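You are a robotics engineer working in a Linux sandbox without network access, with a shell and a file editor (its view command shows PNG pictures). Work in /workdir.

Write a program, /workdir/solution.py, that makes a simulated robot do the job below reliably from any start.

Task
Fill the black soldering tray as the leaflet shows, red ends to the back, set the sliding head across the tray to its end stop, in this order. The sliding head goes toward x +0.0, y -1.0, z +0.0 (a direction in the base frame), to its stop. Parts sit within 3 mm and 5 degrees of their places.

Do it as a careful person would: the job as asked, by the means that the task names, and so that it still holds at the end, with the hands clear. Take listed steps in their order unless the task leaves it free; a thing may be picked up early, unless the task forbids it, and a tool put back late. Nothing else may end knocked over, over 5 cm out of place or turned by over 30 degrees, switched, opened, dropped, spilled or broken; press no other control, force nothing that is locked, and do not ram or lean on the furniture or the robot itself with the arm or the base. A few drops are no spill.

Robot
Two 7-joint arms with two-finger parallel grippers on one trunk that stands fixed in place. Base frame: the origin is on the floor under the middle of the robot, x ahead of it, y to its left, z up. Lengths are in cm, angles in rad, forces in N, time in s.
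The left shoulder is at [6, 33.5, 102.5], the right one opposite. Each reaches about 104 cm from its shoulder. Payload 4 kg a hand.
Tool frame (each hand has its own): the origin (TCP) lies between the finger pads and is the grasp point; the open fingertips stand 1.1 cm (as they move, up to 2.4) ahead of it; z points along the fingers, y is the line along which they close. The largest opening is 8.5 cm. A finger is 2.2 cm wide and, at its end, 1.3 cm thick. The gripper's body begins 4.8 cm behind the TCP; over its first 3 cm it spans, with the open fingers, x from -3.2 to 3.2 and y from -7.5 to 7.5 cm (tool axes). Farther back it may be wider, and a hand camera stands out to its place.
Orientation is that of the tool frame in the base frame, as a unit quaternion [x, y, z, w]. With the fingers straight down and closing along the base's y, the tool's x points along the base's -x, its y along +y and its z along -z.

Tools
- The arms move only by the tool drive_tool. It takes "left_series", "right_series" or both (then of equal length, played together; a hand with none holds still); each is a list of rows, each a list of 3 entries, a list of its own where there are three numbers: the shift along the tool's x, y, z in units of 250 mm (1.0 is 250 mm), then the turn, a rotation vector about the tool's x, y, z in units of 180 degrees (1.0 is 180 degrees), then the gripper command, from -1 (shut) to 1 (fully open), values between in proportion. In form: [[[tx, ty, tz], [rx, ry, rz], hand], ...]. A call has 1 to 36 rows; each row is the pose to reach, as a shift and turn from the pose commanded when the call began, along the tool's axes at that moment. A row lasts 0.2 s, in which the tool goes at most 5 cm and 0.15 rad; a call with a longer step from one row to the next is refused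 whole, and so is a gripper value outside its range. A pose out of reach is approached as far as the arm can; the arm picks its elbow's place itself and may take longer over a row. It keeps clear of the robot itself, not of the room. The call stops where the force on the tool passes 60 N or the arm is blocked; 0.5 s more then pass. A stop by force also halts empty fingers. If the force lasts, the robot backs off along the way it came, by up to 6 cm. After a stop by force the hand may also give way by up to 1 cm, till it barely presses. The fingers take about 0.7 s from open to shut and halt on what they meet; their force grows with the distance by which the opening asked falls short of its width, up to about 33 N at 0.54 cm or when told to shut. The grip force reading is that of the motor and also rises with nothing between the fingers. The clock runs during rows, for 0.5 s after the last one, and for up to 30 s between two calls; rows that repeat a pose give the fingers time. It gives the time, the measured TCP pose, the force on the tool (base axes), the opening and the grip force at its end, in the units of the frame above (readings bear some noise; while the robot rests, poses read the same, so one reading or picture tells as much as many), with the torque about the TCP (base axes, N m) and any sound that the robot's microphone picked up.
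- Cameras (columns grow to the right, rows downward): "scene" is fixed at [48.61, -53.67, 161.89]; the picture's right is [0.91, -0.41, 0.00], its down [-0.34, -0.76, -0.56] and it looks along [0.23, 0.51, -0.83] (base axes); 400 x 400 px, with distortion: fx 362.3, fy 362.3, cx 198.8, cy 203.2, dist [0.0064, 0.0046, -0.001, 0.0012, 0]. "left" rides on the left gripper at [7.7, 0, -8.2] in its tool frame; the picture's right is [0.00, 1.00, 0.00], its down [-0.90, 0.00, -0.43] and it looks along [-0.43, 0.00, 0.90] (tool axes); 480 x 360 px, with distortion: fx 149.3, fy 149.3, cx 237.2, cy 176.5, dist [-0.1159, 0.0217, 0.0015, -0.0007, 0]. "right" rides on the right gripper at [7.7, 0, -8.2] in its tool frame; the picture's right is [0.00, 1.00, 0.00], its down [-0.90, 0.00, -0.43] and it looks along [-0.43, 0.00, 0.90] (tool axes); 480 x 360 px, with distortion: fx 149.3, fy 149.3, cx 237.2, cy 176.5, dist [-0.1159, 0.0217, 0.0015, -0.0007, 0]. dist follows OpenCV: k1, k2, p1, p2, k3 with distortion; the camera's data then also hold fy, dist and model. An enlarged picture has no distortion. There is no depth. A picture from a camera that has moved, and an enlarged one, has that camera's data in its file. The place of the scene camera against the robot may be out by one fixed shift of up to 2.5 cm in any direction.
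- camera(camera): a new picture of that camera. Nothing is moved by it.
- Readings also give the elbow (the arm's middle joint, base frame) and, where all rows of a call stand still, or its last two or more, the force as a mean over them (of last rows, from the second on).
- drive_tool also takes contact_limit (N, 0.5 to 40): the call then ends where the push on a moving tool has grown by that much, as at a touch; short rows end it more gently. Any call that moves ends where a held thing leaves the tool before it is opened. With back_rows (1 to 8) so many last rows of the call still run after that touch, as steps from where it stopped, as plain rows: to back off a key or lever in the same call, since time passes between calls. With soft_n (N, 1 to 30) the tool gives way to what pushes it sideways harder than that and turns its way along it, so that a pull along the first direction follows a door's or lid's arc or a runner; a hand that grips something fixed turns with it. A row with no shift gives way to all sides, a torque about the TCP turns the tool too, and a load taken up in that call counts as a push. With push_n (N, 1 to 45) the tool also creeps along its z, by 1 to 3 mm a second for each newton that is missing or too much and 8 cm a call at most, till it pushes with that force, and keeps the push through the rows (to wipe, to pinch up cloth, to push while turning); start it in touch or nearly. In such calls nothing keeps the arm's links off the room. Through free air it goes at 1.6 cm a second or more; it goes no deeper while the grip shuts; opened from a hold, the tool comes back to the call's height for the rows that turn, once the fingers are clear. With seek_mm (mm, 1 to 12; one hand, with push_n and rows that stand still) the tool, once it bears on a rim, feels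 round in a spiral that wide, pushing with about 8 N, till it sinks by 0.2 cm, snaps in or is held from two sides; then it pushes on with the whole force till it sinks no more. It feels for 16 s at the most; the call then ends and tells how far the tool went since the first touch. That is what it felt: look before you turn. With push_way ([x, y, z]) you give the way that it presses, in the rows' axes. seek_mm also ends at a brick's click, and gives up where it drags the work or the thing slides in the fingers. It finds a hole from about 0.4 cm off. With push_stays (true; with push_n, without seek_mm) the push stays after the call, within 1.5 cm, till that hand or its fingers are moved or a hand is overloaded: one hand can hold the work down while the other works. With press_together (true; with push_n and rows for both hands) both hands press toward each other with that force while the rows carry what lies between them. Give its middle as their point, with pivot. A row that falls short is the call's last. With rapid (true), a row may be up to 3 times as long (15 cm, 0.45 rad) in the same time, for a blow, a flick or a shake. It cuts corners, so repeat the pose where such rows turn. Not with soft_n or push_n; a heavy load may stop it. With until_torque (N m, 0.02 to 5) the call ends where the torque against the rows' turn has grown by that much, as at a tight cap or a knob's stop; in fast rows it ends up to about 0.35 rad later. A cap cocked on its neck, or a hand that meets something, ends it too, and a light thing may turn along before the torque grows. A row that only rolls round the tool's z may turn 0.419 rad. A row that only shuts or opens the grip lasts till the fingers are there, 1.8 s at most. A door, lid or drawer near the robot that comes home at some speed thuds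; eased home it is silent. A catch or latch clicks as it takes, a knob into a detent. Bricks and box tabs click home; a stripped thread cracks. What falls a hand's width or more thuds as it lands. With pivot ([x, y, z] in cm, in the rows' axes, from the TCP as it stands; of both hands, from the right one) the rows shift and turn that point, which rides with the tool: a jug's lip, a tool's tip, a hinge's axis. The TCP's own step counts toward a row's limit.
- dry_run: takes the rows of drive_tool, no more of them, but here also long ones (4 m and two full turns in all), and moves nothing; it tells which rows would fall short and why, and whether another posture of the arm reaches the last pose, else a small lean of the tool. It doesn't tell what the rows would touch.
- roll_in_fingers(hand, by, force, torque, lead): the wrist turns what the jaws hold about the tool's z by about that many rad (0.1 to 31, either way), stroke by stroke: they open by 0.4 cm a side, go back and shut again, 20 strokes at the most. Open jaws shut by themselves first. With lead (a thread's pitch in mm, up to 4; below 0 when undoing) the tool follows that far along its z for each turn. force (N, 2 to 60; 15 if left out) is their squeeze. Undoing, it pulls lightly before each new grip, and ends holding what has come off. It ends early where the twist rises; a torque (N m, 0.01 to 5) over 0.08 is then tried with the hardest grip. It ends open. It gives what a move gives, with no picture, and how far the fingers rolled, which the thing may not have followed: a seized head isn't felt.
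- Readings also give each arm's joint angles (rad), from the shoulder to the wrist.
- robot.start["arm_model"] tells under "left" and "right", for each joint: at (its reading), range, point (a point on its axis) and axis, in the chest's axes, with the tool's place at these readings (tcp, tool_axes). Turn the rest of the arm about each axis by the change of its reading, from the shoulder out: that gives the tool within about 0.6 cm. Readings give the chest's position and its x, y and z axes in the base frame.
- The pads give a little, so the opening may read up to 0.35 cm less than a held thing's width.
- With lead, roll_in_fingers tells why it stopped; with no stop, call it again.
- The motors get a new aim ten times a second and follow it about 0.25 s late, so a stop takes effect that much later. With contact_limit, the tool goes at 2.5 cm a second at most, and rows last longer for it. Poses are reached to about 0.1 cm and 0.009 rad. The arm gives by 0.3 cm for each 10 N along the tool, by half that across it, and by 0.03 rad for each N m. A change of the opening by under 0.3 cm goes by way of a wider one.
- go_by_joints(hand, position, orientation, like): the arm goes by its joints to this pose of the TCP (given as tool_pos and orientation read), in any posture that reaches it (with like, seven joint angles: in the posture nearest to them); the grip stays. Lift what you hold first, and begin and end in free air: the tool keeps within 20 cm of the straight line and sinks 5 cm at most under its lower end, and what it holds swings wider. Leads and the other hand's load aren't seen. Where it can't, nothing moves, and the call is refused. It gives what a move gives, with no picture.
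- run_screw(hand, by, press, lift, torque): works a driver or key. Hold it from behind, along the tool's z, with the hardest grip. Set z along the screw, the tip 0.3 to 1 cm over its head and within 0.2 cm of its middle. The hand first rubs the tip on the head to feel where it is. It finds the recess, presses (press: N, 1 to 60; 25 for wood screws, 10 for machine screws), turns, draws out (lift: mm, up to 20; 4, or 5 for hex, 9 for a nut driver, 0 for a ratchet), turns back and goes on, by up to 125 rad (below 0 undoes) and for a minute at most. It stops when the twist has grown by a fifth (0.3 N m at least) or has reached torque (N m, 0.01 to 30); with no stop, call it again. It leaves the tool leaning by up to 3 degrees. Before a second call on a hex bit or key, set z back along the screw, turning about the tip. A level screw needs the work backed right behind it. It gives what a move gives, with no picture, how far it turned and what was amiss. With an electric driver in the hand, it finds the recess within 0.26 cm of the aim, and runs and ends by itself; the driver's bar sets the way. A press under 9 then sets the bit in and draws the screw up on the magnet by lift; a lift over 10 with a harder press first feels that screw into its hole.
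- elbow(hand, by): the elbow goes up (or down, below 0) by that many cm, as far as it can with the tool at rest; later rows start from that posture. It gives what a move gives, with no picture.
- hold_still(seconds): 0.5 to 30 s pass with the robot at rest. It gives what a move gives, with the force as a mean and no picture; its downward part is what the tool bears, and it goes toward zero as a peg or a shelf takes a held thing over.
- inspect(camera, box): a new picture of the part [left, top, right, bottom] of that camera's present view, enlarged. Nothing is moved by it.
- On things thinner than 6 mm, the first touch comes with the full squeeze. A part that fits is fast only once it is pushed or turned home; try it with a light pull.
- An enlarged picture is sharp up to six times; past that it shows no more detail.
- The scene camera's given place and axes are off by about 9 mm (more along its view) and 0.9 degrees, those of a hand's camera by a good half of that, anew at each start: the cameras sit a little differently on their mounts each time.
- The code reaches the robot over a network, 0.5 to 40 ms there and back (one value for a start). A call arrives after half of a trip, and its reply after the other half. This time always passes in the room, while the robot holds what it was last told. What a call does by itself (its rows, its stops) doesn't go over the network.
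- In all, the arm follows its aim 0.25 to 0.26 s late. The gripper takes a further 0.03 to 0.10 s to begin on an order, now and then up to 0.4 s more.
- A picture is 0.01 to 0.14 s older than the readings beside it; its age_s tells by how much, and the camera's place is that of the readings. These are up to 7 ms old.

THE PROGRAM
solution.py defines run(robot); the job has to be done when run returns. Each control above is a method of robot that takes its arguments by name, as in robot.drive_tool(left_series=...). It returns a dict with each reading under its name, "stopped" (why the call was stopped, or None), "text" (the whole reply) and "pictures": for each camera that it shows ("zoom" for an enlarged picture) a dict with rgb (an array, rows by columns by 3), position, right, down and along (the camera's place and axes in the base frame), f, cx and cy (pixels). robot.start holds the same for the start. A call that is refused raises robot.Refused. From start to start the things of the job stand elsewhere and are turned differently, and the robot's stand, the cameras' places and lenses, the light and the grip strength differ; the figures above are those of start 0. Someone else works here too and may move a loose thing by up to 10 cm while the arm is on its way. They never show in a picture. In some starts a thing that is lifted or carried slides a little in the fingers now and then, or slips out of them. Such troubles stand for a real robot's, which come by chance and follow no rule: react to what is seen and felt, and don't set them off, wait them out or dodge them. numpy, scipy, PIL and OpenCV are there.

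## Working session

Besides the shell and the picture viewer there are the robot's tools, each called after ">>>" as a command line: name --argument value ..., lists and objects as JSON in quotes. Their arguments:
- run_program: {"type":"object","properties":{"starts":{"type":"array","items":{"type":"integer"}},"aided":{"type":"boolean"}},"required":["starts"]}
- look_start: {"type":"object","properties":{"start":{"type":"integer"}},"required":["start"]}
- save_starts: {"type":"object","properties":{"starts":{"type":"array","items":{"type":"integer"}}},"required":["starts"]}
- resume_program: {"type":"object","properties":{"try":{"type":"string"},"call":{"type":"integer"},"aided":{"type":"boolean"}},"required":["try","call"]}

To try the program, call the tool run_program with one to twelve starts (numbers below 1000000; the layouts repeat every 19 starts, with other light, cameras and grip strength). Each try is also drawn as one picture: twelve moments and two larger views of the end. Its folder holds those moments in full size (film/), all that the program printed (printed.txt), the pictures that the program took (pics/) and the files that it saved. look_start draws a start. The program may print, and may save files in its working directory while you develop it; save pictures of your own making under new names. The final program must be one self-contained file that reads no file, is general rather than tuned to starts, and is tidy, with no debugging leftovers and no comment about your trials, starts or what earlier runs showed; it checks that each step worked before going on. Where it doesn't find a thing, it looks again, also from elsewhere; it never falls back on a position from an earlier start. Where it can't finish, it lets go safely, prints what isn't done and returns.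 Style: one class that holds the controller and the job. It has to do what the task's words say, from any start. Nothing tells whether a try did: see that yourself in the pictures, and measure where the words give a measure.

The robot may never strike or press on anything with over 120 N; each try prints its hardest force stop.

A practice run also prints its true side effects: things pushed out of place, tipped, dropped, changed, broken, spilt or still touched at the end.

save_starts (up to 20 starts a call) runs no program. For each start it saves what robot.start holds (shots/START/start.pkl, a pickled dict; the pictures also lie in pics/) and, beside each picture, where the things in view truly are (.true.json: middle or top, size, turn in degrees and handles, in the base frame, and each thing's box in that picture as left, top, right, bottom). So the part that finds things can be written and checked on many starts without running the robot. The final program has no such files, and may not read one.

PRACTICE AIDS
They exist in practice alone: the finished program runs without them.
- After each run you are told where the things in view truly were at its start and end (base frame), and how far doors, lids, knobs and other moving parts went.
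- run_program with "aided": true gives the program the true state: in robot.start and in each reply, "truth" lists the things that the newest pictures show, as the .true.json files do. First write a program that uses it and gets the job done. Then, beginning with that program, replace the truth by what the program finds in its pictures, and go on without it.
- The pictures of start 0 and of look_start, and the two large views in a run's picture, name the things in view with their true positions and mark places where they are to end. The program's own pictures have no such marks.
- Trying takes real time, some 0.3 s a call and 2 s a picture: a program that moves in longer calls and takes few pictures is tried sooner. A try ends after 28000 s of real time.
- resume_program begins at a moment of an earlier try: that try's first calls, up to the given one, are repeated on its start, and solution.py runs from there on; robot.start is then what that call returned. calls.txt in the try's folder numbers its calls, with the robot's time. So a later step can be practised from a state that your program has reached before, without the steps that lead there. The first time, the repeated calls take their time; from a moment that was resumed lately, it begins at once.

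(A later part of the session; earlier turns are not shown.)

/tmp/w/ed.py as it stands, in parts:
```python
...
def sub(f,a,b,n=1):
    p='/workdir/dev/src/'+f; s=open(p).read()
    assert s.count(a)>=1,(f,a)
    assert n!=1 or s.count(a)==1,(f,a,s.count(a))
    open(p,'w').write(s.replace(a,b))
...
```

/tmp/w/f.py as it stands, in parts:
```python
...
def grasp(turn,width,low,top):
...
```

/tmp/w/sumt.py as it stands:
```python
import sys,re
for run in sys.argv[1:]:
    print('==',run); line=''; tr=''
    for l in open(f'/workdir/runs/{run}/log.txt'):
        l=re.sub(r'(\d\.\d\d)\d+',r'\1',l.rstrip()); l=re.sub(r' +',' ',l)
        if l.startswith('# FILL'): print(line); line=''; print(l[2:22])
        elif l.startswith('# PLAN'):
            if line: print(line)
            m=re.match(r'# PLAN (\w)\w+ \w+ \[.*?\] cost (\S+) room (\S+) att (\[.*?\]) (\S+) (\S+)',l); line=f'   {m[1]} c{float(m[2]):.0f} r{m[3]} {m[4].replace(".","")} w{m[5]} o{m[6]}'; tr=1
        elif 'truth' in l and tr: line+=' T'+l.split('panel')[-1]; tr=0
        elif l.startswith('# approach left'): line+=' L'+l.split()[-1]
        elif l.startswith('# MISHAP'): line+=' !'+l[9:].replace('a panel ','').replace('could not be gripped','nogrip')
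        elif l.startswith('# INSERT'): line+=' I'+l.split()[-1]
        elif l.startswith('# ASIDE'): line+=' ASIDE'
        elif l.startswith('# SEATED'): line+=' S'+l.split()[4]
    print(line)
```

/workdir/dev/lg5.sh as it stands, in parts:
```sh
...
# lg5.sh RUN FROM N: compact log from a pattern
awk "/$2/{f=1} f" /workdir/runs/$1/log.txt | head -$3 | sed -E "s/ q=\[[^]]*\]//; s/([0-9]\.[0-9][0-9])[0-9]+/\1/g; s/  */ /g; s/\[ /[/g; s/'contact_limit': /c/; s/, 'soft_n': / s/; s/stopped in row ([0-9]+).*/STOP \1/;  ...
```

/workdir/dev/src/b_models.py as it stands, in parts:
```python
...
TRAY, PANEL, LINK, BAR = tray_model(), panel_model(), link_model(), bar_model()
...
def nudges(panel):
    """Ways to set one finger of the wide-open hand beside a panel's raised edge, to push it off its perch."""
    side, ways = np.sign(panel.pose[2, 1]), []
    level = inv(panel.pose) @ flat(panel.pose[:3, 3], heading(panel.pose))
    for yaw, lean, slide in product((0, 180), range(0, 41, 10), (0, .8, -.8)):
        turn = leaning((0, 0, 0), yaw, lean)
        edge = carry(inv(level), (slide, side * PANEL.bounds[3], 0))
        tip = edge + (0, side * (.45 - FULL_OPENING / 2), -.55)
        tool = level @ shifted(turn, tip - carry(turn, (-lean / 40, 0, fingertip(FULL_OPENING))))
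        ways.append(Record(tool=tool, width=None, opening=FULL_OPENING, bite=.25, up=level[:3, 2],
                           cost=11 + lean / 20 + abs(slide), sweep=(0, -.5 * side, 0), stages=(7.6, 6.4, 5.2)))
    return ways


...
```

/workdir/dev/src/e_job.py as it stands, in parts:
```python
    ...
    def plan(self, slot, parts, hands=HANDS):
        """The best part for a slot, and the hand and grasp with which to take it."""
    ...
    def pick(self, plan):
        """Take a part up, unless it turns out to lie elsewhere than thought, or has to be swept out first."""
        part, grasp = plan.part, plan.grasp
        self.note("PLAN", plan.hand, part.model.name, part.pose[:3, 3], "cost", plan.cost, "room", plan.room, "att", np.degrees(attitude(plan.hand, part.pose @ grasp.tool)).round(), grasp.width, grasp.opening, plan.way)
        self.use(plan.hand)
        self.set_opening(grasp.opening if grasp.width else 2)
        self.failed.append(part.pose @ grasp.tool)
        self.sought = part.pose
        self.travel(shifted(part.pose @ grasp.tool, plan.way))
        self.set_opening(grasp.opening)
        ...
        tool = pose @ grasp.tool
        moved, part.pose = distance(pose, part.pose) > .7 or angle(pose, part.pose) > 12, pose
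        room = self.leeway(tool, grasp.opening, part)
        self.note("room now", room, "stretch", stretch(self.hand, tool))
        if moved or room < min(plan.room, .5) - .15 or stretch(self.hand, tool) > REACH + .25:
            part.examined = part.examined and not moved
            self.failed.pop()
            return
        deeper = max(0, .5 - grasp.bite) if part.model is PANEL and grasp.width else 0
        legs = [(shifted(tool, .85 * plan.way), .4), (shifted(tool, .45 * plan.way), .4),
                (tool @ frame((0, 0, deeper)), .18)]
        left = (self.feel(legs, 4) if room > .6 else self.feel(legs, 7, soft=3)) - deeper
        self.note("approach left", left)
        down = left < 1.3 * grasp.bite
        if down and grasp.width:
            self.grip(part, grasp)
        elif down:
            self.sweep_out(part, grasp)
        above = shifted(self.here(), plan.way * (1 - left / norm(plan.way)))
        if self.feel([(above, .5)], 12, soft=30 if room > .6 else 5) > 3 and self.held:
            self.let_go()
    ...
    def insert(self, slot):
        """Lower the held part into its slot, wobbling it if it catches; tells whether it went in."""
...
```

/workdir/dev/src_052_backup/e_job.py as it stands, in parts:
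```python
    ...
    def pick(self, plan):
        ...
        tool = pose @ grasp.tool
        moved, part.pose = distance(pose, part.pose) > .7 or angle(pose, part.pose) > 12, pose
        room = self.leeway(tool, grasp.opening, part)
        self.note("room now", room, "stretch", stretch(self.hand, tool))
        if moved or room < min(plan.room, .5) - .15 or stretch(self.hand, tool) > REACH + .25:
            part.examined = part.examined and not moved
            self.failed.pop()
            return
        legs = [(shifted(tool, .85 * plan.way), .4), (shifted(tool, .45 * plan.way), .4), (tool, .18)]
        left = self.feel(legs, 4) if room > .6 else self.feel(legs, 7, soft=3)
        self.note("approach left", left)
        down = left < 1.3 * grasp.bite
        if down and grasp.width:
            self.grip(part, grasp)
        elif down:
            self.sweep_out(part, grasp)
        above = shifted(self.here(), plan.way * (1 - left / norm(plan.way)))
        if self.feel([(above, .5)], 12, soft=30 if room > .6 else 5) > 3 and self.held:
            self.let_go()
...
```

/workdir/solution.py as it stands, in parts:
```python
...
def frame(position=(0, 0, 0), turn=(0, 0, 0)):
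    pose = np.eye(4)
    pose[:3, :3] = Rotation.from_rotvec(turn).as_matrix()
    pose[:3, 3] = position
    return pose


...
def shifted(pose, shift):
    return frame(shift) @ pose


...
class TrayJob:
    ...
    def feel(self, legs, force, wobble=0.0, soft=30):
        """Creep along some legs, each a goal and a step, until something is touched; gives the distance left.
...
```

```bash
cd /workdir; for r in 36 37; do grep -B9 "slipped" runs/057_start$r/log.txt | grep -v "look\|TEXT" | sed -E "s/ q=\[[^]]*\]//; s/([0-9]\.[0-9][0-9])[0-9]+/\1/g; s/'contact_limit': /c/; s/, 'soft_n': / s/; s/stopped in row ([0-9]+) \([a-z ]*\): (.{20}).*/STOP \1 \2/; s/ t=[0-9.]+ drive//" | cut -c1-150; done; echo; python3 /tmp/w/sumt.py $(ls runs | grep -E "^(04[5-9]|05[0-3])_") | grep -E "74\.1\] " | grep -E "w3.6|w5.8" | cut -c1-120 | head -60
```

```text
   truth panel [68.2, -8.8, 76.4] 177.0 41
# sight 0.93 [-0.17  0.06  0.02 -0.00  0.     0.00]
# room now 0.21 stretch 64.16
  [336] r n=19 p=[68.31, -8.01, 78.3] F=[-1.7, -1.1, 2.6] w=7.05 g=1.9 {c7 s3} 
# approach left -0.25
  [337] r n=1 p=[68.31, -8.02, 78.7] F=[-1.4, -3.1, 7.0] w=5.82 g=37.7  
  [338] r n=9 p=[67.96, -8.59, 82.56] F=[0.1, 0.3, -0.6] w=3.83 g=0.1 {c12 s5} STOP 9 the held thing left 
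# MISHAP a part slipped out of the fingers
--
  [481] r n=31 p=[68.04, -5.08, 81.46] F=[0.5, 0.0, 0.4] w=7.11 g=0.1  
   truth panel [68.5, -1.3, 76.5] -178.0 35
# sight 0.97 [ 0.03   0.22  0.04 -0.    -0.01  0.00]
# room now 0.27 stretch 61.31
  [483] r n=20 p=[68.48, -2.04, 78.19] F=[0.0, -1.1, 2.2] w=7.11 g=0.7 {c7 s3} 
# approach left -0.33
  [484] r n=1 p=[68.23, -2.52, 78.34] F=[-4.0, -7.1, 4.5] w=5.8 g=37.2  
  [485] r n=10 p=[68.09, -4.74, 81.77] F=[-0.2, -0.5, -0.3] w=3.81 g=0.0 {c12 s5} 
# MISHAP a part slipped out of the fingers
--
# sight 1.0 [ 0.06  -0.06  0.03 -0.00  0.00  0.00]
# room now 0.91 stretch 69.86
  [561] l n=20 p=[75.5, 29.73, 75.67] F=[-0.1, -0.6, 0.5] w=7.0 g=0.0 {c4 s30} 
# approach left -0.29
  [562] l n=1 p=[75.71, 29.7, 75.93] F=[0.2, -0.9, 4.0] w=5.82 g=37.5  
  [563] l n=9 p=[75.52, 29.6, 80.14] F=[-0.2, -0.9, 0.3] w=5.82 g=37.4 {c12 s30} 
# ASIDE [64.58 35.97 74.44] tilt 0.0 att [ 0. -0. 90.]
  [564] l n=6 p=[68.42, 34.05, 79.94] F=[0.6, 1.7, 0.3] w=3.81 g=0.0  STOP 5 the held thing left 
# MISHAP a part slipped out of the fingers
   truth panel [69.5, 10.0, 76.4] -153.0 45
# sight 0.91 [ 0.10  0.11  0.05  0.00 -0.00 -0.00]
# room now 0.24 stretch 69.45
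  [568] l n=19 p=[69.08, 10.86, 78.04] F=[-0.5, 0.7, 2.9] w=7.01 g=1.4 {c7 s3} 
# approach left -0.25
  [569] l n=1 p=[69.02, 10.45, 78.52] F=[-2.7, -0.1, 7.3] w=5.78 g=44.4  
  [570] l n=9 p=[68.12, 12.46, 79.45] F=[-0.1, 0.6, 0.7] w=3.81 g=0.1 {c12 s5} STOP 7 the held thing left 
# MISHAP a part slipped out of the fingers
--
   truth panel [69.6, 39.1, 74.1] -180.0 0
# sight 0.98 [ 0.22  0.00  0.18 -0.00 -0.00  0.00]
# room now 2.93 stretch 61.49
  [611] l n=20 p=[69.66, 39.1, 76.26] F=[-1.3, -0.4, 2.8] w=4.84 g=0.5 {c4 s30} 
# approach left -0.31
  [612] l n=1 p=[69.7, 39.04, 76.37] F=[-0.4, -1.0, 5.4] w=3.59 g=44.3  
  [613] l n=10 p=[69.56, 39.12, 78.79] F=[-0.2, -0.1, 0.2] w=1.61 g=0.1 {c12 s30} STOP 8 the held thing left 
# MISHAP a part slipped out of the fingers

   r c26 r0.9 [-50 2 -93] w3.6 o4.8 T [69.2, -46.0, 74.1] 87.0 180 L-0.03 ASIDE
   r c8 r0.9 [ -2 -34 -1] w3.6 o4.8 T [57.5, -40.8, 74.1] 179.0 0 L0.00 I-0.00 S0.08 S0.04 S0.08 S0.07 S0.09 S0.12 S0.07
   l c6 r0.9 [0 0 0] w3.6 o4.8 T [57.5, 34.7, 74.1] -180.0 0 L-0.00 I0.00 S0.07
   l c8 r0.9 [-9 3 87] w5.8 o7.0 T [64.7, 29.8, 74.1] 177.0 0
   l c5 r0.9 [-0 0 -3] w3.6 o4.8 T [64.7, 29.8, 74.1] 177.0 0 L-0.00 I0.01 S0.02 S0.08 S0.07 S0.09 S0.09 S0.10 S0.06 S0.
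   l c7 r0.9 [ 0 -0 90] w3.6 o4.8 T [57.6, 36.0, 74.1] -90.0 0 L-0.00 I0.00 S0.06
   l c10 r0.9 [ 1 0 89] w5.8 o7.0 T [75.4, 30.1, 74.1] -1.0 0 L-0.00 ASIDE
   l c8 r0.9 [ -0 0 -180] w3.6 o4.8 T [64.5, 35.9, 74.1] 0.0 0 L-0.00 I0.01 S0.05
   r c7 r0.9 [ -0 8 180] w5.8 o7.0 T [60.5, -2.8, 74.1] -89.0 0
   r c9 r0.9 [ -0 0 181] w5.8 o7.0 T [60.5, -2.8, 74.1] -89.0 0 L-0.00 ASIDE
```

```bash
cd /workdir; python3 - <<'EOF'
import sys; sys.path.insert(0,'/tmp/w')
from ed import *
sub('e_job.py','''        deeper = max(0, .5 - grasp.bite) if part.model is PANEL and grasp.width else 0
        legs = [(shifted(tool, .85 * plan.way), .4), (shifted(tool, .45 * plan.way), .4),
                (tool @ frame((0, 0, deeper)), .18)]
        left = (self.feel(legs, 4) if room > .6 else self.feel(legs, 7, soft=3)) - deeper
''','''        legs = [(shifted(tool, .85 * plan.way), .4), (shifted(tool, .45 * plan.way), .4), (tool, .18)]
        left = self.feel(legs, 4) if room > .6 else self.feel(legs, 7, soft=3)
''')
sub('b_models.py','stages=(7.6, 6.4, 5.2)','stages=(7.6, 6.4, 5.5)')
sub('e_job.py','or has to be swept out first."""','or has to be pushed out first."""')
EOF
diff -r dev/src_052_backup dev/src; dev/build.sh; awk 'length>120{print FILENAME": "FNR}' solution.py; grep -n "note\|print\|open(" solution.py; python3 -m pyflakes solution.py 2>/dev/null; python3 - <<'EOF'
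import re,ast,collections
s=open('/workdir/solution.py').read(); t=ast.parse(s)
names=[n.name for n in ast.walk(t) if isinstance(n,(ast.FunctionDef,ast.ClassDef))]+[x.id for n in t.body if isinstance(n,ast.Assign) for x in ast.walk(n.targets[0]) if isinstance(x,ast.Name)]
print('unused',[n for n in names if len(re.findall(r'\b'+n+r'\b',s))<2])
for f in ast.walk(t):
    if isinstance(f,ast.FunctionDef):
        st={x.id for x in ast.walk(f) if isinstance(x,ast.Name) and isinstance(x.ctx,ast.Store)}|{a.arg for a in f.args.args}; ld={x.id for x in ast.walk(f) if isinstance(x,ast.Name) and isinstance(x.ctx,ast.Load)}
        if st-ld-{'_','self'}: print(f.name,st-ld)
EOF
```

```text
diff -r dev/src_052_backup/a_geometry.py dev/src/a_geometry.py
89,90c89,91
<     out = np.maximum(boxes[near, 0::2] - points[:, None], points[:, None] - boxes[near, 1::2])
<     return min(horizon, (norm(out.clip(min=0), axis=2) + out.max(2).clip(max=0)).min())
---
>     places, sides = points.T.copy()[:, None], boxes[near].T.copy()[..., None]
>     out = np.maximum(sides[0::2] - places, places - sides[1::2])
>     return min(horizon, (norm(out.clip(min=0), axis=0) + out.max(0).clip(max=0)).min())
diff -r dev/src_052_backup/b_models.py dev/src/b_models.py
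191a192
>     beds = [(-6, 6, y - 1.2, y + 1.2, -2, -.47) for y in COLUMNS]
197c198
<                  slab=(-7.39, 7.39, -14.98, 14.98, -2, -.36))
---
>                  beds=beds, slab=(-7.39, 7.39, -14.98, 14.98, -2, -.36))
209a211
>     snug = grasps(bounds, (-.25, -.76, -1.33), (0, 180), (3, -3, 10, -10, 17, -17), (0, .7, -.7), least_lean=-20)
218c220
<                  grasps=level + rolled(on_edge, 90) + rolled(level, 180) + rolled(on_edge, 270))
---
>                  grasps=level + snug + rolled(on_edge, 90) + rolled(level, 180) + rolled(on_edge, 270))
279c281
< FIXTURES = np.vstack([MACHINE, NEIGHBOURS[:2], TRAY.boxes])
---
> FIXTURES = np.vstack([MACHINE, NEIGHBOURS[:2], TRAY.boxes, TRAY.beds])
288a291,298
> def is_perched(part):
>     return part.model is PANEL and part.pose[2, 2] > .83 and abs(part.pose[2, 1]) > .2
> 
> 
> def is_seen_edge_on(part, tool):
>     return part.model is PANEL and abs(part.pose[:3, 2] @ unit((tool @ MOUNT - part.pose)[:3, 3])) < .3
> 
> 
305c315,330
<                            cost=8 + lean / 20 + 22 * is_tumbled(link), sweep=-2.7 * side * tool[:3, 1]))
---
>                            cost=8 + lean / 20 + 22 * is_tumbled(link), sweep=-2.7 * side * tool[:3, 1],
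>                            stages=(7.6, 6.4, 4.8, 2.4)))
>     return ways
> 
> 
> def nudges(panel):
>     """Ways to set one finger of the wide-open hand beside a panel's raised edge, to push it off its perch."""
>     side, ways = np.sign(panel.pose[2, 1]), []
>     level = inv(panel.pose) @ flat(panel.pose[:3, 3], heading(panel.pose))
>     for yaw, lean, slide in product((0, 180), range(0, 41, 10), (0, .8, -.8)):
>         turn = leaning((0, 0, 0), yaw, lean)
>         edge = carry(inv(level), (slide, side * PANEL.bounds[3], 0))
>         tip = edge + (0, side * (.45 - FULL_OPENING / 2), -.55)
>         tool = level @ shifted(turn, tip - carry(turn, (-lean / 40, 0, fingertip(FULL_OPENING))))
>         ways.append(Record(tool=tool, width=None, opening=FULL_OPENING, bite=.25, up=level[:3, 2],
>                            cost=11 + lean / 20 + abs(slide), sweep=(0, -.5 * side, 0), stages=(7.6, 6.4, 5.5)))
345a371
>     ways += nudges(part) if is_perched(part) else []
diff -r dev/src_052_backup/e_job.py dev/src/e_job.py
139c139,141
<         return self.wrist_turn(hand, tool, self.tray @ target @ inv(hold)) / 150
---
>         goal = self.tray @ target @ inv(hold)
>         strain = max(0, stretch(hand, shifted(goal, self.ABOVE)) - REACH + 5) * (slot.model is PANEL)
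>         return self.wrist_turn(hand, tool, goal) / 150 + .3 * strain
176c178
<                 cost += 3 * max(0, -tool[2, 0] - .2)
---
>                 cost += 3 * max(0, -tool[2, 0] - .2) + 5 * is_seen_edge_on(part, tool)
215,216c217,221
<         """Shut the fingers on a part. It counts as held if it has the right width; a tumbled link has many."""
<         self.set_opening(0)
---
>         """Close the fingers on a part. It counts as held if it has the right width; a tumbled link has many.
> 
>         They stop short of shutting on a panel, which they would turn over if they missed an edge.
>         """
>         self.set_opening(max(0, grasp.width - 2) * (part.model is PANEL))
227c232
<         """Close the fingers most of the way, at an even height, so that one of them pushes a link along."""
---
>         """Close the fingers part of the way, at an even height, so that one of them pushes a part along."""
229c234
<         for opening in (7.6, 6.4, 4.8, 2.4):
---
>         for opening in grasp.stages:
232c237
<         self.set_opening(3.2)
---
>         self.set_opening(grasp.stages[-1] + .8)
236c241
<         """Take a part up, unless it turns out to lie elsewhere than thought, or has to be swept out first."""
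---
>         """Take a part up, unless it turns out to lie elsewhere than thought, or has to be pushed out first."""
268c273
<         if self.held or down and not grasp.width:
---
>         if self.held:
270c275
<         else:
---
>         elif grasp.width or not down:
466c471
<         for _ in range(20):
---
>         for _ in range(30):
1586 solution.py
1131:        """Find all loose parts, and note where the rack stands from the panels that lie on it."""
1564:                print(f"While clearing up, {mishap}.")
1577:            print("Done: the tray is filled and the head stands at its stop.")
1580:            print(f"Not done: {mishap}. Parts not in place: {missing}. The head is not at its stop.")
unused ['__init__']
```

```bash
cd /workdir; cp -r dev/src dev/src_058_backup; cp solution.py dev/final_candidate_058.py; md5sum solution.py
```

```text
3d7caaaf31f027657c00f28885181bf5  solution.py
```

>>> run_program --starts '[133,134,135,136,137,138,139,140,141,142,143,144]'

```text
start 133: the program ran to its end; ended at 747 s after 334 calls; force stops 0; side effects: none; picture: runs/058_start133/film.png
truly, at the start (base frame, cm): red-ended solar panel middle [55.1, 23.0, 75.5], turned -177.0 degrees; red-ended solar panel middle [55.4, 16.3, 75.5], turned -175.0 degrees; red-ended solar panel middle [55.7, 9.6, 75.5], turned 4.0 degrees; red-ended solar panel middle [56.1, 2.9, 75.5], turned -178.0 degrees; red-ended solar panel middle [56.4, -3.7, 75.5], turned 2.0 degrees; red-ended solar panel middle [56.7, -10.4, 75.5], turned -177.0 degrees; red-ended solar panel middle [57.1, -17.1, 75.5], turned -179.0 degrees; red-ended solar panel middle [57.4, -23.8, 75.5], turned 3.0 degrees; copper link middle [65.4, 32.3, 74.7], turned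 -24.0 degrees; copper link middle [69.4, 30.1, 74.7], turned 9.0 degrees; copper link middle [75.8, 29.5, 74.7], turned -14.0 degrees; copper link middle [89.2, 19.7, 74.7], turned 36.0 degrees; hold-down bar middle [70.2, -30.8, 74.6], turned -3.0 degrees; hold-down bar middle [68.3, -36.9, 74.6], turned 7.0 degrees; sliding head middle [76.1, 21.0, 85.6], slid to 0.0 (shut 0.0, open 41.0); long panel board middle [56.2, -0.4, 74.7], turned -87.0 degrees
truly, at the end (base frame, cm): red-ended solar panel middle [67.4, 1.1, 76.1], turned -180.0 degrees; red-ended solar panel middle [73.7, 1.0, 76.1], turned -180.0 degrees; red-ended solar panel middle [67.3, 7.2, 76.1], turned -180.0 degrees; red-ended solar panel middle [73.7, 7.3, 76.1], turned -180.0 degrees; red-ended solar panel middle [67.4, -11.3, 76.1], turned 180.0 degrees; red-ended solar panel middle [73.7, -5.1, 76.1], turned 180.0 degrees; red-ended solar panel middle [73.7, -11.3, 76.1], turned -180.0 degrees; red-ended solar panel middle [67.4, -5.1, 76.1], turned 180.0 degrees; copper link middle [70.5, 1.0, 77.0], turned -90.0 degrees; copper link middle [70.5, 7.3, 77.0], turned 90.0 degrees; copper link middle [70.6, -5.2, 77.0], turned -90.0 degrees; copper link middle [70.5, -11.3, 77.0], turned -90.0 degrees; hold-down bar middle [73.6, -2.0, 76.9], turned 90.0 degrees; hold-down bar middle [67.4, -1.9, 76.9], turned 90.0 degrees; sliding head middle [76.1, -20.0, 85.6], slid to 41.0 (shut 0.0, open 41.0); red test lead middle [59.5, 47.8, 74.3]
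truly, parts that move: sliding head slides from 0 (shut) to 410 (open) mm: 0 at the start, 0 to 410 on the way, 410 at the end
Done: the tray is filled and the head stands at its stop.

start 134: the program ran to its end; ended at 744 s after 334 calls; force stops 0; side effects: none; picture: runs/058_start134/film.png
truly, at the start (base frame, cm): red-ended solar panel middle [57.5, 29.0, 75.5], turned 179.0 degrees; red-ended solar panel middle [57.5, 22.3, 75.5], turned -179.0 degrees; red-ended solar panel middle [57.4, 15.6, 75.5], turned 0.0 degrees; red-ended solar panel middle [57.3, 8.9, 75.5], turned 178.0 degrees; red-ended solar panel middle [57.3, 2.2, 75.5], turned -2.0 degrees; red-ended solar panel middle [57.2, -4.5, 75.5], turned 179.0 degrees; red-ended solar panel middle [57.1, -11.2, 75.5], turned 177.0 degrees; red-ended solar panel middle [57.0, -17.9, 75.5], turned -1.0 degrees; copper link middle [64.9, 31.8, 74.7], turned -13.0 degrees; copper link middle [68.4, 31.8, 74.7], turned -23.0 degrees; copper link middle [72.9, 33.5, 74.7], turned -14.0 degrees; copper link middle [88.3, 27.8, 74.7], turned -17.0 degrees; hold-down bar middle [72.2, -31.2, 74.6], turned -2.0 degrees; hold-down bar middle [70.7, -37.6, 74.6], turned -11.0 degrees; sliding head middle [76.1, 21.0, 85.6], slid to 0.0 (shut 0.0, open 41.0); red test lead middle [59.5, 47.8, 74.3]
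truly, at the end (base frame, cm): red-ended solar panel middle [67.4, 1.1, 76.1], turned 180.0 degrees; red-ended solar panel middle [67.4, -5.1, 76.1], turned -180.0 degrees; red-ended solar panel middle [67.4, 7.3, 76.1], turned 180.0 degrees; red-ended solar panel middle [73.7, 7.3, 76.1], turned 180.0 degrees; red-ended solar panel middle [67.3, -11.3, 76.1], turned 180.0 degrees; red-ended solar panel middle [73.7, 1.1, 76.1], turned 180.0 degrees; red-ended solar panel middle [73.7, -5.1, 76.1], turned -180.0 degrees; red-ended solar panel middle [73.7, -11.3, 76.1], turned 180.0 degrees; copper link middle [70.6, -11.3, 77.0], turned 90.0 degrees; copper link middle [70.5, 1.0, 77.0], turned -90.0 degrees; copper link middle [70.6, 7.2, 77.0], turned -90.0 degrees; copper link middle [70.6, -5.2, 77.0], turned -89.0 degrees; hold-down bar middle [73.7, -2.1, 76.9], turned 90.0 degrees; hold-down bar middle [67.3, -2.0, 76.9], turned -90.0 degrees; sliding head middle [76.1, -20.0, 85.6], slid to 41.0 (shut 0.0, open 41.0); new brush middle [62.5, -48.0, 76.3], turned -90.0 degrees
truly, parts that move: sliding head slides from 0 (shut) to 410 (open) mm: 0 at the start, 0 to 410 on the way, 410 at the end
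Done: the tray is filled and the head stands at its stop.

start 135: the program ran to its end; ended at 805 s after 352 calls; force stops 0; side effects: none; picture: runs/058_start135/film.png
truly, at the start (base frame, cm): red-ended solar panel middle [57.7, 30.0, 75.5], turned 177.0 degrees; red-ended solar panel middle [57.3, 23.3, 75.5], turned 179.0 degrees; red-ended solar panel middle [56.9, 16.6, 75.5], turned -2.0 degrees; red-ended solar panel middle [56.6, 9.9, 75.5], turned 176.0 degrees; red-ended solar panel middle [56.2, 3.2, 75.5], turned -4.0 degrees; red-ended solar panel middle [55.8, -3.5, 75.5], turned 177.0 degrees; red-ended solar panel middle [55.4, -10.2, 75.5], turned 175.0 degrees; red-ended solar panel middle [55.0, -16.8, 75.5], turned -3.0 degrees; copper link middle [66.0, 29.7, 74.7], turned 7.0 degrees; copper link middle [73.4, 36.1, 74.7], turned 27.0 degrees; copper link middle [89.3, 23.2, 74.7], turned -11.0 degrees; copper link middle [93.0, 19.5, 74.7], turned -8.0 degrees; hold-down bar middle [71.8, -29.1, 74.6], turned 5.0 degrees; hold-down bar middle [64.3, -37.8, 74.6], turned -4.0 degrees; sliding head middle [76.1, 21.0, 85.6], slid to 0.0 (shut 0.0, open 41.0); red test lead middle [59.5, 47.8, 74.3]
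truly, at the end (base frame, cm): red-ended solar panel middle [67.4, 1.1, 76.1], turned -180.0 degrees; red-ended solar panel middle [67.4, -5.1, 76.1], turned -180.0 degrees; red-ended solar panel middle [67.3, 7.3, 76.1], turned -180.0 degrees; red-ended solar panel middle [73.7, 7.3, 76.1], turned -180.0 degrees; red-ended solar panel middle [67.4, -11.2, 76.1], turned -180.0 degrees; red-ended solar panel middle [73.7, 1.0, 76.1], turned 180.0 degrees; red-ended solar panel middle [73.7, -5.1, 76.1], turned 180.0 degrees; red-ended solar panel middle [73.7, -11.4, 76.1], turned -180.0 degrees; copper link middle [70.5, 7.3, 77.0], turned 90.0 degrees; copper link middle [70.5, -11.4, 77.0], turned 90.0 degrees; copper link middle [70.5, 1.0, 77.0], turned -90.0 degrees; copper link middle [70.5, -5.1, 77.0], turned -90.0 degrees; hold-down bar middle [73.7, -2.1, 76.9], turned 90.0 degrees; hold-down bar middle [67.4, -2.0, 76.9], turned -90.0 degrees; sliding head middle [76.1, -20.0, 85.6], slid to 41.0 (shut 0.0, open 41.0); red test lead middle [59.5, 47.8, 74.3]
truly, parts that move: sliding head slides from 0 (shut) to 410 (open) mm: 0 at the start, 0 to 410 on the way, 410 at the end
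Done: the tray is filled and the head stands at its stop.

start 136: the program ran to its end; ended at 648 s after 297 calls; force stops 0; side effects: none; picture: runs/058_start136/film.png
truly, at the start (base frame, cm): red-ended solar panel middle [54.2, 28.4, 75.5], turned -178.0 degrees; red-ended solar panel middle [54.4, 21.7, 75.5], turned -176.0 degrees; red-ended solar panel middle [54.7, 15.0, 75.5], turned 3.0 degrees; red-ended solar panel middle [54.9, 8.3, 75.5], turned -179.0 degrees; red-ended solar panel middle [55.2, 1.6, 75.5], turned 1.0 degrees; red-ended solar panel middle [55.4, -5.1, 75.5], turned -178.0 degrees; red-ended solar panel middle [55.6, -11.8, 75.5], turned -180.0 degrees; red-ended solar panel middle [55.9, -18.5, 75.5], turned 2.0 degrees; copper link middle [72.2, 36.9, 74.7], turned -15.0 degrees; copper link middle [63.2, 32.2, 74.7], turned -3.0 degrees; copper link middle [76.0, 31.1, 74.7], turned -32.0 degrees; copper link middle [81.2, 34.5, 74.7], turned -29.0 degrees; hold-down bar middle [74.5, -31.5, 74.6], turned -1.0 degrees; hold-down bar middle [70.3, -38.1, 74.6], turned -13.0 degrees; sliding head middle [76.1, 21.0, 85.6], slid to 0.0 (shut 0.0, open 41.0); red test lead middle [59.5, 47.8, 74.3]
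truly, at the end (base frame, cm): red-ended solar panel middle [67.3, 1.1, 76.1], turned 180.0 degrees; red-ended solar panel middle [67.3, -5.1, 76.1], turned -180.0 degrees; red-ended solar panel middle [67.3, 7.2, 76.1], turned 180.0 degrees; red-ended solar panel middle [73.7, 7.2, 76.1], turned 180.0 degrees; red-ended solar panel middle [67.4, -11.3, 76.1], turned -180.0 degrees; red-ended solar panel middle [73.7, 1.1, 76.1], turned -180.0 degrees; red-ended solar panel middle [73.7, -5.2, 76.1], turned 180.0 degrees; red-ended solar panel middle [73.6, -11.2, 76.1], turned 180.0 degrees; copper link middle [70.5, -11.3, 77.0], turned -88.0 degrees; copper link middle [70.6, -5.1, 77.0], turned -90.0 degrees; copper link middle [70.6, 7.3, 77.0], turned -90.0 degrees; copper link middle [70.5, 1.1, 77.0], turned -90.0 degrees; hold-down bar middle [73.6, -2.0, 76.9], turned 90.0 degrees; hold-down bar middle [67.4, -2.1, 76.9], turned -90.0 degrees; sliding head middle [76.1, -20.0, 85.6], slid to 41.0 (shut 0.0, open 41.0); red test lead middle [59.5, 47.8, 74.3]
truly, parts that move: sliding head slides from 0 (shut) to 410 (open) mm: 0 at the start, 0 to 410 on the way, 410 at the end
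Done: the tray is filled and the head stands at its stop.

start 137: the program ran to its end; ended at 653 s after 292 calls; force stops 0; side effects: none; picture: runs/058_start137/film.png
truly, at the start (base frame, cm): red-ended solar panel middle [54.5, 27.0, 75.5], turned -178.0 degrees; red-ended solar panel middle [54.7, 20.3, 75.5], turned -176.0 degrees; red-ended solar panel middle [54.9, 13.6, 75.5], turned 3.0 degrees; red-ended solar panel middle [55.1, 6.9, 75.5], turned -179.0 degrees; red-ended solar panel middle [55.3, 0.2, 75.5], turned 1.0 degrees; red-ended solar panel middle [55.5, -6.5, 75.5], turned -178.0 degrees; red-ended solar panel middle [55.7, -13.2, 75.5], turned 180.0 degrees; red-ended solar panel middle [56.0, -19.9, 75.5], turned 2.0 degrees; copper link middle [66.4, 29.6, 74.7], turned 8.0 degrees; copper link middle [61.3, 33.0, 74.7], turned 11.0 degrees; copper link middle [85.9, 31.7, 74.7], turned -33.0 degrees; copper link middle [90.4, 29.6, 74.7], turned 17.0 degrees; hold-down bar middle [68.9, -28.8, 74.6], turned 6.0 degrees; hold-down bar middle [72.7, -39.9, 74.6], turned -6.0 degrees; sliding head middle [76.1, 21.0, 85.6], slid to 0.0 (shut 0.0, open 41.0); long panel board middle [55.2, 3.6, 74.7], turned -88.0 degrees
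truly, at the end (base frame, cm): red-ended solar panel middle [67.3, 1.1, 76.1], turned -180.0 degrees; red-ended solar panel middle [73.7, 1.1, 76.1], turned -180.0 degrees; red-ended solar panel middle [67.4, 7.3, 76.1], turned 180.0 degrees; red-ended solar panel middle [73.6, 7.2, 76.1], turned 180.0 degrees; red-ended solar panel middle [67.3, -5.1, 76.1], turned 180.0 degrees; red-ended solar panel middle [73.7, -5.1, 76.1], turned 180.0 degrees; red-ended solar panel middle [73.7, -11.2, 76.1], turned -180.0 degrees; red-ended solar panel middle [67.4, -11.2, 76.1], turned 180.0 degrees; copper link middle [70.5, 7.3, 77.0], turned 90.0 degrees; copper link middle [70.5, -5.1, 77.0], turned 89.0 degrees; copper link middle [70.5, 1.1, 77.0], turned -90.0 degrees; copper link middle [70.5, -11.3, 77.0], turned -90.0 degrees; hold-down bar middle [73.7, -2.0, 76.9], turned 90.0 degrees; hold-down bar middle [67.4, -1.9, 76.9], turned -90.0 degrees; sliding head middle [76.1, -20.0, 85.6], slid to 41.0 (shut 0.0, open 41.0); red test lead middle [59.5, 47.8, 74.3]
truly, parts that move: sliding head slides from 0 (shut) to 410 (open) mm: 0 at the start, 0 to 410 on the way, 410 at the end
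Done: the tray is filled and the head stands at its stop.

start 138: the program ran to its end; ended at 660 s after 294 calls; force stops 0; side effects: none; picture: runs/058_start138/film.png
truly, at the start (base frame, cm): red-ended solar panel middle [55.7, 26.0, 75.5], turned 178.0 degrees; red-ended solar panel middle [55.5, 19.3, 75.5], turned -180.0 degrees; red-ended solar panel middle [55.4, 12.6, 75.5], turned -1.0 degrees; red-ended solar panel middle [55.2, 5.9, 75.5], turned 177.0 degrees; red-ended solar panel middle [55.0, -0.8, 75.5], turned -3.0 degrees; red-ended solar panel middle [54.8, -7.5, 75.5], turned 178.0 degrees; red-ended solar panel middle [54.6, -14.2, 75.5], turned 176.0 degrees; red-ended solar panel middle [54.5, -20.9, 75.5], turned -2.0 degrees; copper link middle [60.2, 34.5, 74.7], turned -30.0 degrees; copper link middle [68.8, 35.4, 74.7], turned 24.0 degrees; copper link middle [75.8, 32.4, 74.7], turned 21.0 degrees; copper link middle [85.2, 34.6, 74.7], turned -12.0 degrees; hold-down bar middle [71.3, -29.2, 74.6], turned 5.0 degrees; hold-down bar middle [73.0, -35.1, 74.6], turned 1.0 degrees; sliding head middle [76.1, 21.0, 85.6], slid to 0.0 (shut 0.0, open 41.0); long panel board middle [55.1, 2.5, 74.7], turned -92.0 degrees
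truly, at the end (base frame, cm): red-ended solar panel middle [67.4, 1.1, 76.1], turned -180.0 degrees; red-ended solar panel middle [73.7, 1.1, 76.1], turned 180.0 degrees; red-ended solar panel middle [67.4, 7.3, 76.1], turned -180.0 degrees; red-ended solar panel middle [73.6, 7.2, 76.1], turned 180.0 degrees; red-ended solar panel middle [67.3, -5.1, 76.1], turned -180.0 degrees; red-ended solar panel middle [73.7, -5.0, 76.1], turned 180.0 degrees; red-ended solar panel middle [73.7, -11.3, 76.1], turned -180.0 degrees; red-ended solar panel middle [67.4, -11.3, 76.1], turned 180.0 degrees; copper link middle [70.5, 1.0, 77.0], turned -89.0 degrees; copper link middle [70.5, 7.4, 77.0], turned 90.0 degrees; copper link middle [70.5, -11.4, 77.0], turned -90.0 degrees; copper link middle [70.5, -5.1, 77.0], turned -90.0 degrees; hold-down bar middle [73.7, -2.1, 76.9], turned 90.0 degrees; hold-down bar middle [67.3, -1.9, 76.9], turned 90.0 degrees; sliding head middle [76.1, -20.0, 85.6], slid to 41.0 (shut 0.0, open 41.0); red test lead middle [59.5, 47.8, 74.3]
truly, parts that move: sliding head slides from 0 (shut) to 410 (open) mm: 0 at the start, 0 to 410 on the way, 410 at the end
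Done: the tray is filled and the head stands at its stop.

start 139: the program ran to its end; ended at 678 s after 296 calls; force stops 0; side effects: none; picture: runs/058_start139/film.png
truly, at the start (base frame, cm): red-ended solar panel middle [55.1, 23.9, 75.5], turned 179.0 degrees; red-ended solar panel middle [55.0, 17.2, 75.5], turned -179.0 degrees; red-ended solar panel middle [54.9, 10.5, 75.5], turned 0.0 degrees; red-ended solar panel middle [54.8, 3.8, 75.5], turned 178.0 degrees; red-ended solar panel middle [54.7, -2.9, 75.5], turned -2.0 degrees; red-ended solar panel middle [54.6, -9.6, 75.5], turned 179.0 degrees; red-ended solar panel middle [54.5, -16.3, 75.5], turned 177.0 degrees; red-ended solar panel middle [54.5, -23.0, 75.5], turned -1.0 degrees; copper link middle [61.0, 28.5, 74.7], turned 9.0 degrees; copper link middle [67.6, 34.0, 74.7], turned 6.0 degrees; hold-down bar middle [73.8, -29.8, 74.6], turned 1.0 degrees; hold-down bar middle [67.7, -39.2, 74.6], turned -3.0 degrees; sliding head middle [76.1, 21.0, 85.6], slid to 0.0 (shut 0.0, open 41.0); red test lead middle [59.5, 47.8, 74.3]; long panel board middle [54.8, 0.4, 74.7], turned -91.0 degrees; red plug middle [57.6, 55.2, 74.6], turned 0.0 degrees
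truly, at the end (base frame, cm): red-ended solar panel middle [67.3, 1.1, 76.1], turned 180.0 degrees; red-ended solar panel middle [73.6, 1.0, 76.1], turned 180.0 degrees; red-ended solar panel middle [67.4, 7.2, 76.1], turned -180.0 degrees; red-ended solar panel middle [73.7, 7.2, 76.1], turned -180.0 degrees; red-ended solar panel middle [67.3, -11.3, 76.1], turned -180.0 degrees; red-ended solar panel middle [73.7, -5.1, 76.1], turned -180.0 degrees; red-ended solar panel middle [73.7, -11.3, 76.1], turned -180.0 degrees; red-ended solar panel middle [67.3, -5.1, 76.1], turned -180.0 degrees; copper link middle [70.6, 7.4, 77.0], turned 90.0 degrees; copper link middle [70.6, 1.0, 77.0], turned -90.0 degrees; copper link middle [70.6, -5.1, 77.0], turned -90.0 degrees; copper link middle [70.4, -11.3, 77.0], turned -90.0 degrees; hold-down bar middle [73.6, -2.0, 76.9], turned 90.0 degrees; hold-down bar middle [67.3, -1.9, 76.9], turned -90.0 degrees; sliding head middle [76.1, -20.0, 85.6], slid to 41.0 (shut 0.0, open 41.0); red test lead middle [59.5, 47.8, 74.3]
truly, parts that move: sliding head slides from 0 (shut) to 410 (open) mm: 0 at the start, 0 to 410 on the way, 410 at the end
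Done: the tray is filled and the head stands at its stop.

start 140: the program ran to its end; ended at 683 s after 302 calls; force stops 0; side effects: none; picture: runs/058_start140/film.png
truly, at the start (base frame, cm): red-ended solar panel middle [57.4, 29.0, 75.5], turned 180.0 degrees; red-ended solar panel middle [57.4, 22.3, 75.5], turned -178.0 degrees; red-ended solar panel middle [57.3, 15.6, 75.5], turned 1.0 degrees; red-ended solar panel middle [57.2, 8.9, 75.5], turned 179.0 degrees; red-ended solar panel middle [57.2, 2.2, 75.5], turned -1.0 degrees; red-ended solar panel middle [57.1, -4.5, 75.5], turned 180.0 degrees; red-ended solar panel middle [57.1, -11.2, 75.5], turned 178.0 degrees; red-ended solar panel middle [57.0, -17.9, 75.5], turned 0.0 degrees; copper link middle [71.9, 35.7, 74.7], turned -13.0 degrees; copper link middle [64.5, 28.8, 74.7], turned 2.0 degrees; copper link middle [87.3, 24.5, 74.7], turned -13.0 degrees; copper link middle [77.1, 34.0, 74.7], turned -5.0 degrees; hold-down bar middle [67.4, -30.8, 74.6], turned 0.0 degrees; hold-down bar middle [74.8, -38.1, 74.6], turned -2.0 degrees; sliding head middle [76.1, 21.0, 85.6], slid to 0.0 (shut 0.0, open 41.0); long panel board middle [57.2, 5.6, 74.7], turned -90.0 degrees
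truly, at the end (base frame, cm): red-ended solar panel middle [67.4, 1.1, 76.1], turned 180.0 degrees; red-ended solar panel middle [67.3, -5.1, 76.1], turned 180.0 degrees; red-ended solar panel middle [67.4, 7.3, 76.1], turned -180.0 degrees; red-ended solar panel middle [73.7, 7.3, 76.1], turned -180.0 degrees; red-ended solar panel middle [67.3, -11.2, 76.1], turned -180.0 degrees; red-ended solar panel middle [73.7, 1.1, 76.1], turned 180.0 degrees; red-ended solar panel middle [73.7, -5.1, 76.1], turned -180.0 degrees; red-ended solar panel middle [73.7, -11.3, 76.1], turned 180.0 degrees; copper link middle [70.6, 1.1, 77.0], turned -90.0 degrees; copper link middle [70.6, 7.3, 77.0], turned 90.0 degrees; copper link middle [70.6, -11.3, 77.0], turned -90.0 degrees; copper link middle [70.6, -5.2, 77.0], turned -90.0 degrees; hold-down bar middle [73.6, -2.1, 76.9], turned -90.0 degrees; hold-down bar middle [67.4, -1.9, 76.9], turned -90.0 degrees; sliding head middle [76.1, -20.0, 85.6], slid to 41.0 (shut 0.0, open 41.0); red test lead middle [59.5, 47.8, 74.3]
truly, parts that move: sliding head slides from 0 (shut) to 410 (open) mm: 0 at the start, 0 to 410 on the way, 410 at the end
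Done: the tray is filled and the head stands at its stop.

start 141: the program ran to its end; ended at 659 s after 299 calls; force stops 0; side effects: none; picture: runs/058_start141/film.png
truly, at the start (base frame, cm): red-ended solar panel middle [57.6, 26.8, 75.5], turned 177.0 degrees; red-ended solar panel middle [57.3, 20.1, 75.5], turned 179.0 degrees; red-ended solar panel middle [57.0, 13.4, 75.5], turned -2.0 degrees; red-ended solar panel middle [56.7, 6.7, 75.5], turned 176.0 degrees; red-ended solar panel middle [56.4, 0.0, 75.5], turned -4.0 degrees; red-ended solar panel middle [56.1, -6.6, 75.5], turned 177.0 degrees; red-ended solar panel middle [55.7, -13.3, 75.5], turned 175.0 degrees; red-ended solar panel middle [55.4, -20.0, 75.5], turned -3.0 degrees; copper link middle [63.8, 31.8, 74.7], turned 25.0 degrees; copper link middle [77.1, 35.8, 74.7], turned 5.0 degrees; copper link middle [72.2, 33.6, 74.7], turned -2.0 degrees; copper link middle [73.9, 29.5, 74.7], turned -1.0 degrees; hold-down bar middle [65.2, -29.1, 74.6], turned 7.0 degrees; hold-down bar middle [74.2, -39.7, 74.6], turned 3.0 degrees; sliding head middle [76.1, 21.0, 85.6], slid to 0.0 (shut 0.0, open 41.0); long panel board middle [56.5, 3.4, 74.7], turned -93.0 degrees
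truly, at the end (base frame, cm): red-ended solar panel middle [67.4, 1.1, 76.1], turned 180.0 degrees; red-ended solar panel middle [73.6, 1.0, 76.1], turned 180.0 degrees; red-ended solar panel middle [67.4, 7.3, 76.1], turned -180.0 degrees; red-ended solar panel middle [73.7, 7.2, 76.1], turned 180.0 degrees; red-ended solar panel middle [67.3, -5.0, 76.1], turned 180.0 degrees; red-ended solar panel middle [73.7, -5.1, 76.1], turned -180.0 degrees; red-ended solar panel middle [73.7, -11.3, 76.1], turned 180.0 degrees; red-ended solar panel middle [67.3, -11.2, 76.1], turned 180.0 degrees; copper link middle [70.5, 7.4, 77.0], turned 90.0 degrees; copper link middle [70.6, -11.3, 77.0], turned -90.0 degrees; copper link middle [70.5, -5.2, 77.0], turned -89.0 degrees; copper link middle [70.6, 1.0, 77.0], turned -90.0 degrees; hold-down bar middle [73.7, -2.1, 76.9], turned 90.0 degrees; hold-down bar middle [67.4, -2.0, 76.9], turned 90.0 degrees; sliding head middle [76.1, -20.0, 85.6], slid to 41.0 (shut 0.0, open 41.0); red test lead middle [59.5, 47.8, 74.3]
truly, parts that move: sliding head slides from 0 (shut) to 410 (open) mm: 0 at the start, 0 to 410 on the way, 410 at the end
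Done: the tray is filled and the head stands at its stop.

start 142: the program ran to its end; ended at 688 s after 305 calls; force stops 0; side effects: none; picture: runs/058_start142/film.png
truly, at the start (base frame, cm): red-ended solar panel middle [56.8, 30.9, 75.5], turned 177.0 degrees; red-ended solar panel middle [56.5, 24.2, 75.5], turned 179.0 degrees; red-ended solar panel middle [56.1, 17.5, 75.5], turned -2.0 degrees; red-ended solar panel middle [55.8, 10.8, 75.5], turned 176.0 degrees; red-ended solar panel middle [55.5, 4.2, 75.5], turned -4.0 degrees; red-ended solar panel middle [55.1, -2.5, 75.5], turned 177.0 degrees; red-ended solar panel middle [54.8, -9.2, 75.5], turned 175.0 degrees; red-ended solar panel middle [54.5, -15.9, 75.5], turned -3.0 degrees; copper link middle [66.0, 34.9, 74.7], turned 8.0 degrees; copper link middle [70.6, 31.7, 74.7], turned 19.0 degrees; copper link middle [84.6, 29.6, 74.7], turned 16.0 degrees; copper link middle [76.7, 31.3, 74.7], turned -1.0 degrees; hold-down bar middle [66.5, -29.3, 74.6], turned -2.0 degrees; hold-down bar middle [75.1, -38.1, 74.6], turned 23.0 degrees; sliding head middle [76.1, 21.0, 85.6], slid to 0.0 (shut 0.0, open 41.0); long panel board middle [55.6, 7.5, 74.7], turned -93.0 degrees
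truly, at the end (base frame, cm): red-ended solar panel middle [67.3, 1.1, 76.1], turned -180.0 degrees; red-ended solar panel middle [67.3, -5.1, 76.1], turned -180.0 degrees; red-ended solar panel middle [67.3, 7.3, 76.1], turned -180.0 degrees; red-ended solar panel middle [73.7, 7.3, 76.1], turned -180.0 degrees; red-ended solar panel middle [67.3, -11.2, 76.1], turned -180.0 degrees; red-ended solar panel middle [73.6, 1.1, 76.1], turned -180.0 degrees; red-ended solar panel middle [73.7, -5.1, 76.1], turned -180.0 degrees; red-ended solar panel middle [73.6, -11.3, 76.1], turned 180.0 degrees; copper link middle [70.5, -5.1, 77.0], turned -90.0 degrees; copper link middle [70.4, 1.1, 77.0], turned -91.0 degrees; copper link middle [70.5, -11.3, 77.0], turned -90.0 degrees; copper link middle [70.5, 7.3, 77.0], turned -90.0 degrees; hold-down bar middle [73.6, -2.1, 76.9], turned -90.0 degrees; hold-down bar middle [67.4, -1.9, 76.9], turned 90.0 degrees; sliding head middle [76.1, -20.0, 85.6], slid to 41.0 (shut 0.0, open 41.0); red test lead middle [59.5, 47.8, 74.3]
truly, parts that move: sliding head slides from 0 (shut) to 410 (open) mm: 0 at the start, 0 to 410 on the way, 410 at the end
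Done: the tray is filled and the head stands at its stop.

start 143: the program ran to its end; ended at 674 s after 298 calls; force stops 0; side effects: none; picture: runs/058_start143/film.png
truly, at the start (base frame, cm): red-ended solar panel middle [57.7, 33.8, 75.5], turned 179.0 degrees; red-ended solar panel middle [57.6, 27.1, 75.5], turned -179.0 degrees; red-ended solar panel middle [57.5, 20.4, 75.5], turned 0.0 degrees; red-ended solar panel middle [57.4, 13.7, 75.5], turned 178.0 degrees; red-ended solar panel middle [57.3, 7.0, 75.5], turned -2.0 degrees; red-ended solar panel middle [57.3, 0.3, 75.5], turned 179.0 degrees; red-ended solar panel middle [57.2, -6.4, 75.5], turned 177.0 degrees; red-ended solar panel middle [57.1, -13.1, 75.5], turned -1.0 degrees; copper link middle [63.7, 33.4, 74.7], turned -12.0 degrees; copper link middle [64.3, 28.6, 74.7], turned 13.0 degrees; copper link middle [86.4, 28.9, 74.7], turned 23.0 degrees; copper link middle [77.9, 32.9, 74.7], turned 31.0 degrees; hold-down bar middle [73.8, -29.1, 74.6], turned 8.0 degrees; hold-down bar middle [74.8, -36.9, 74.6], turned 9.0 degrees; sliding head middle [76.1, 21.0, 85.6], slid to 0.0 (shut 0.0, open 41.0); red test lead middle [59.5, 47.8, 74.3]
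truly, at the end (base frame, cm): red-ended solar panel middle [67.4, 1.1, 76.1], turned 180.0 degrees; red-ended solar panel middle [67.4, -5.1, 76.1], turned -180.0 degrees; red-ended solar panel middle [67.4, 7.3, 76.1], turned -180.0 degrees; red-ended solar panel middle [73.7, 7.3, 76.1], turned -180.0 degrees; red-ended solar panel middle [67.4, -11.2, 76.1], turned 180.0 degrees; red-ended solar panel middle [73.7, 1.1, 76.1], turned -180.0 degrees; red-ended solar panel middle [73.7, -5.1, 76.1], turned 180.0 degrees; red-ended solar panel middle [73.7, -11.3, 76.1], turned -180.0 degrees; copper link middle [70.5, 1.1, 77.0], turned -91.0 degrees; copper link middle [70.5, 7.4, 77.0], turned 90.0 degrees; copper link middle [70.5, -11.3, 77.0], turned -90.0 degrees; copper link middle [70.5, -5.1, 77.0], turned -90.0 degrees; hold-down bar middle [73.7, -2.0, 76.9], turned 90.0 degrees; hold-down bar middle [67.4, -2.1, 76.9], turned 90.0 degrees; sliding head middle [76.1, -20.0, 85.6], slid to 41.0 (shut 0.0, open 41.0); red test lead middle [59.5, 47.8, 74.3]
truly, parts that move: sliding head slides from 0 (shut) to 410 (open) mm: 0 at the start, 0 to 410 on the way, 410 at the end
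Done: the tray is filled and the head stands at its stop.

start 144: the program ran to its end; ended at 774 s after 341 calls; force stops 0; side effects: none; picture: runs/058_start144/film.png
truly, at the start (base frame, cm): red-ended solar panel middle [56.6, 31.5, 75.5], turned -180.0 degrees; red-ended solar panel middle [56.6, 24.8, 75.5], turned -178.0 degrees; red-ended solar panel middle [56.7, 18.1, 75.5], turned 1.0 degrees; red-ended solar panel middle [56.7, 11.4, 75.5], turned 179.0 degrees; red-ended solar panel middle [56.8, 4.7, 75.5], turned -1.0 degrees; red-ended solar panel middle [56.8, -2.0, 75.5], turned -180.0 degrees; red-ended solar panel middle [56.9, -8.7, 75.5], turned 178.0 degrees; red-ended solar panel middle [57.0, -15.4, 75.5], turned 0.0 degrees; copper link middle [70.2, 36.0, 74.7], turned -21.0 degrees; copper link middle [69.9, 30.4, 74.7], turned -2.0 degrees; copper link middle [77.4, 31.8, 74.7], turned 13.0 degrees; copper link middle [93.8, 24.6, 74.7], turned 18.0 degrees; hold-down bar middle [69.8, -29.3, 74.6], turned -9.0 degrees; hold-down bar middle [68.9, -36.3, 74.6], turned -5.0 degrees; sliding head middle [76.1, 21.0, 85.6], slid to 0.0 (shut 0.0, open 41.0); red test lead middle [59.5, 47.8, 74.3]
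truly, at the end (base frame, cm): red-ended solar panel middle [67.4, 1.1, 76.1], turned -180.0 degrees; red-ended solar panel middle [67.3, -5.1, 76.1], turned -180.0 degrees; red-ended solar panel middle [67.4, 7.2, 76.1], turned 180.0 degrees; red-ended solar panel middle [73.7, 7.3, 76.1], turned 180.0 degrees; red-ended solar panel middle [67.3, -11.3, 76.1], turned -180.0 degrees; red-ended solar panel middle [73.7, 1.1, 76.1], turned 180.0 degrees; red-ended solar panel middle [73.7, -5.1, 76.1], turned -180.0 degrees; red-ended solar panel middle [73.7, -11.3, 76.1], turned -180.0 degrees; copper link middle [70.6, 1.0, 77.0], turned -90.0 degrees; copper link middle [70.5, 7.3, 77.0], turned -91.0 degrees; copper link middle [70.4, -5.2, 77.0], turned -90.0 degrees; copper link middle [70.5, -11.4, 77.0], turned 90.0 degrees; hold-down bar middle [73.6, -2.1, 76.9], turned -90.0 degrees; hold-down bar middle [67.3, -2.0, 76.9], turned -90.0 degrees; sliding head middle [76.1, -20.0, 85.6], slid to 41.0 (shut 0.0, open 41.0); new brush middle [62.5, -48.0, 76.3], turned -90.0 degrees
truly, parts that move: sliding head slides from 0 (shut) to 410 (open) mm: 0 at the start, 0 to 410 on the way, 410 at the end
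Done: the tray is filled and the head stands at its stop.
```

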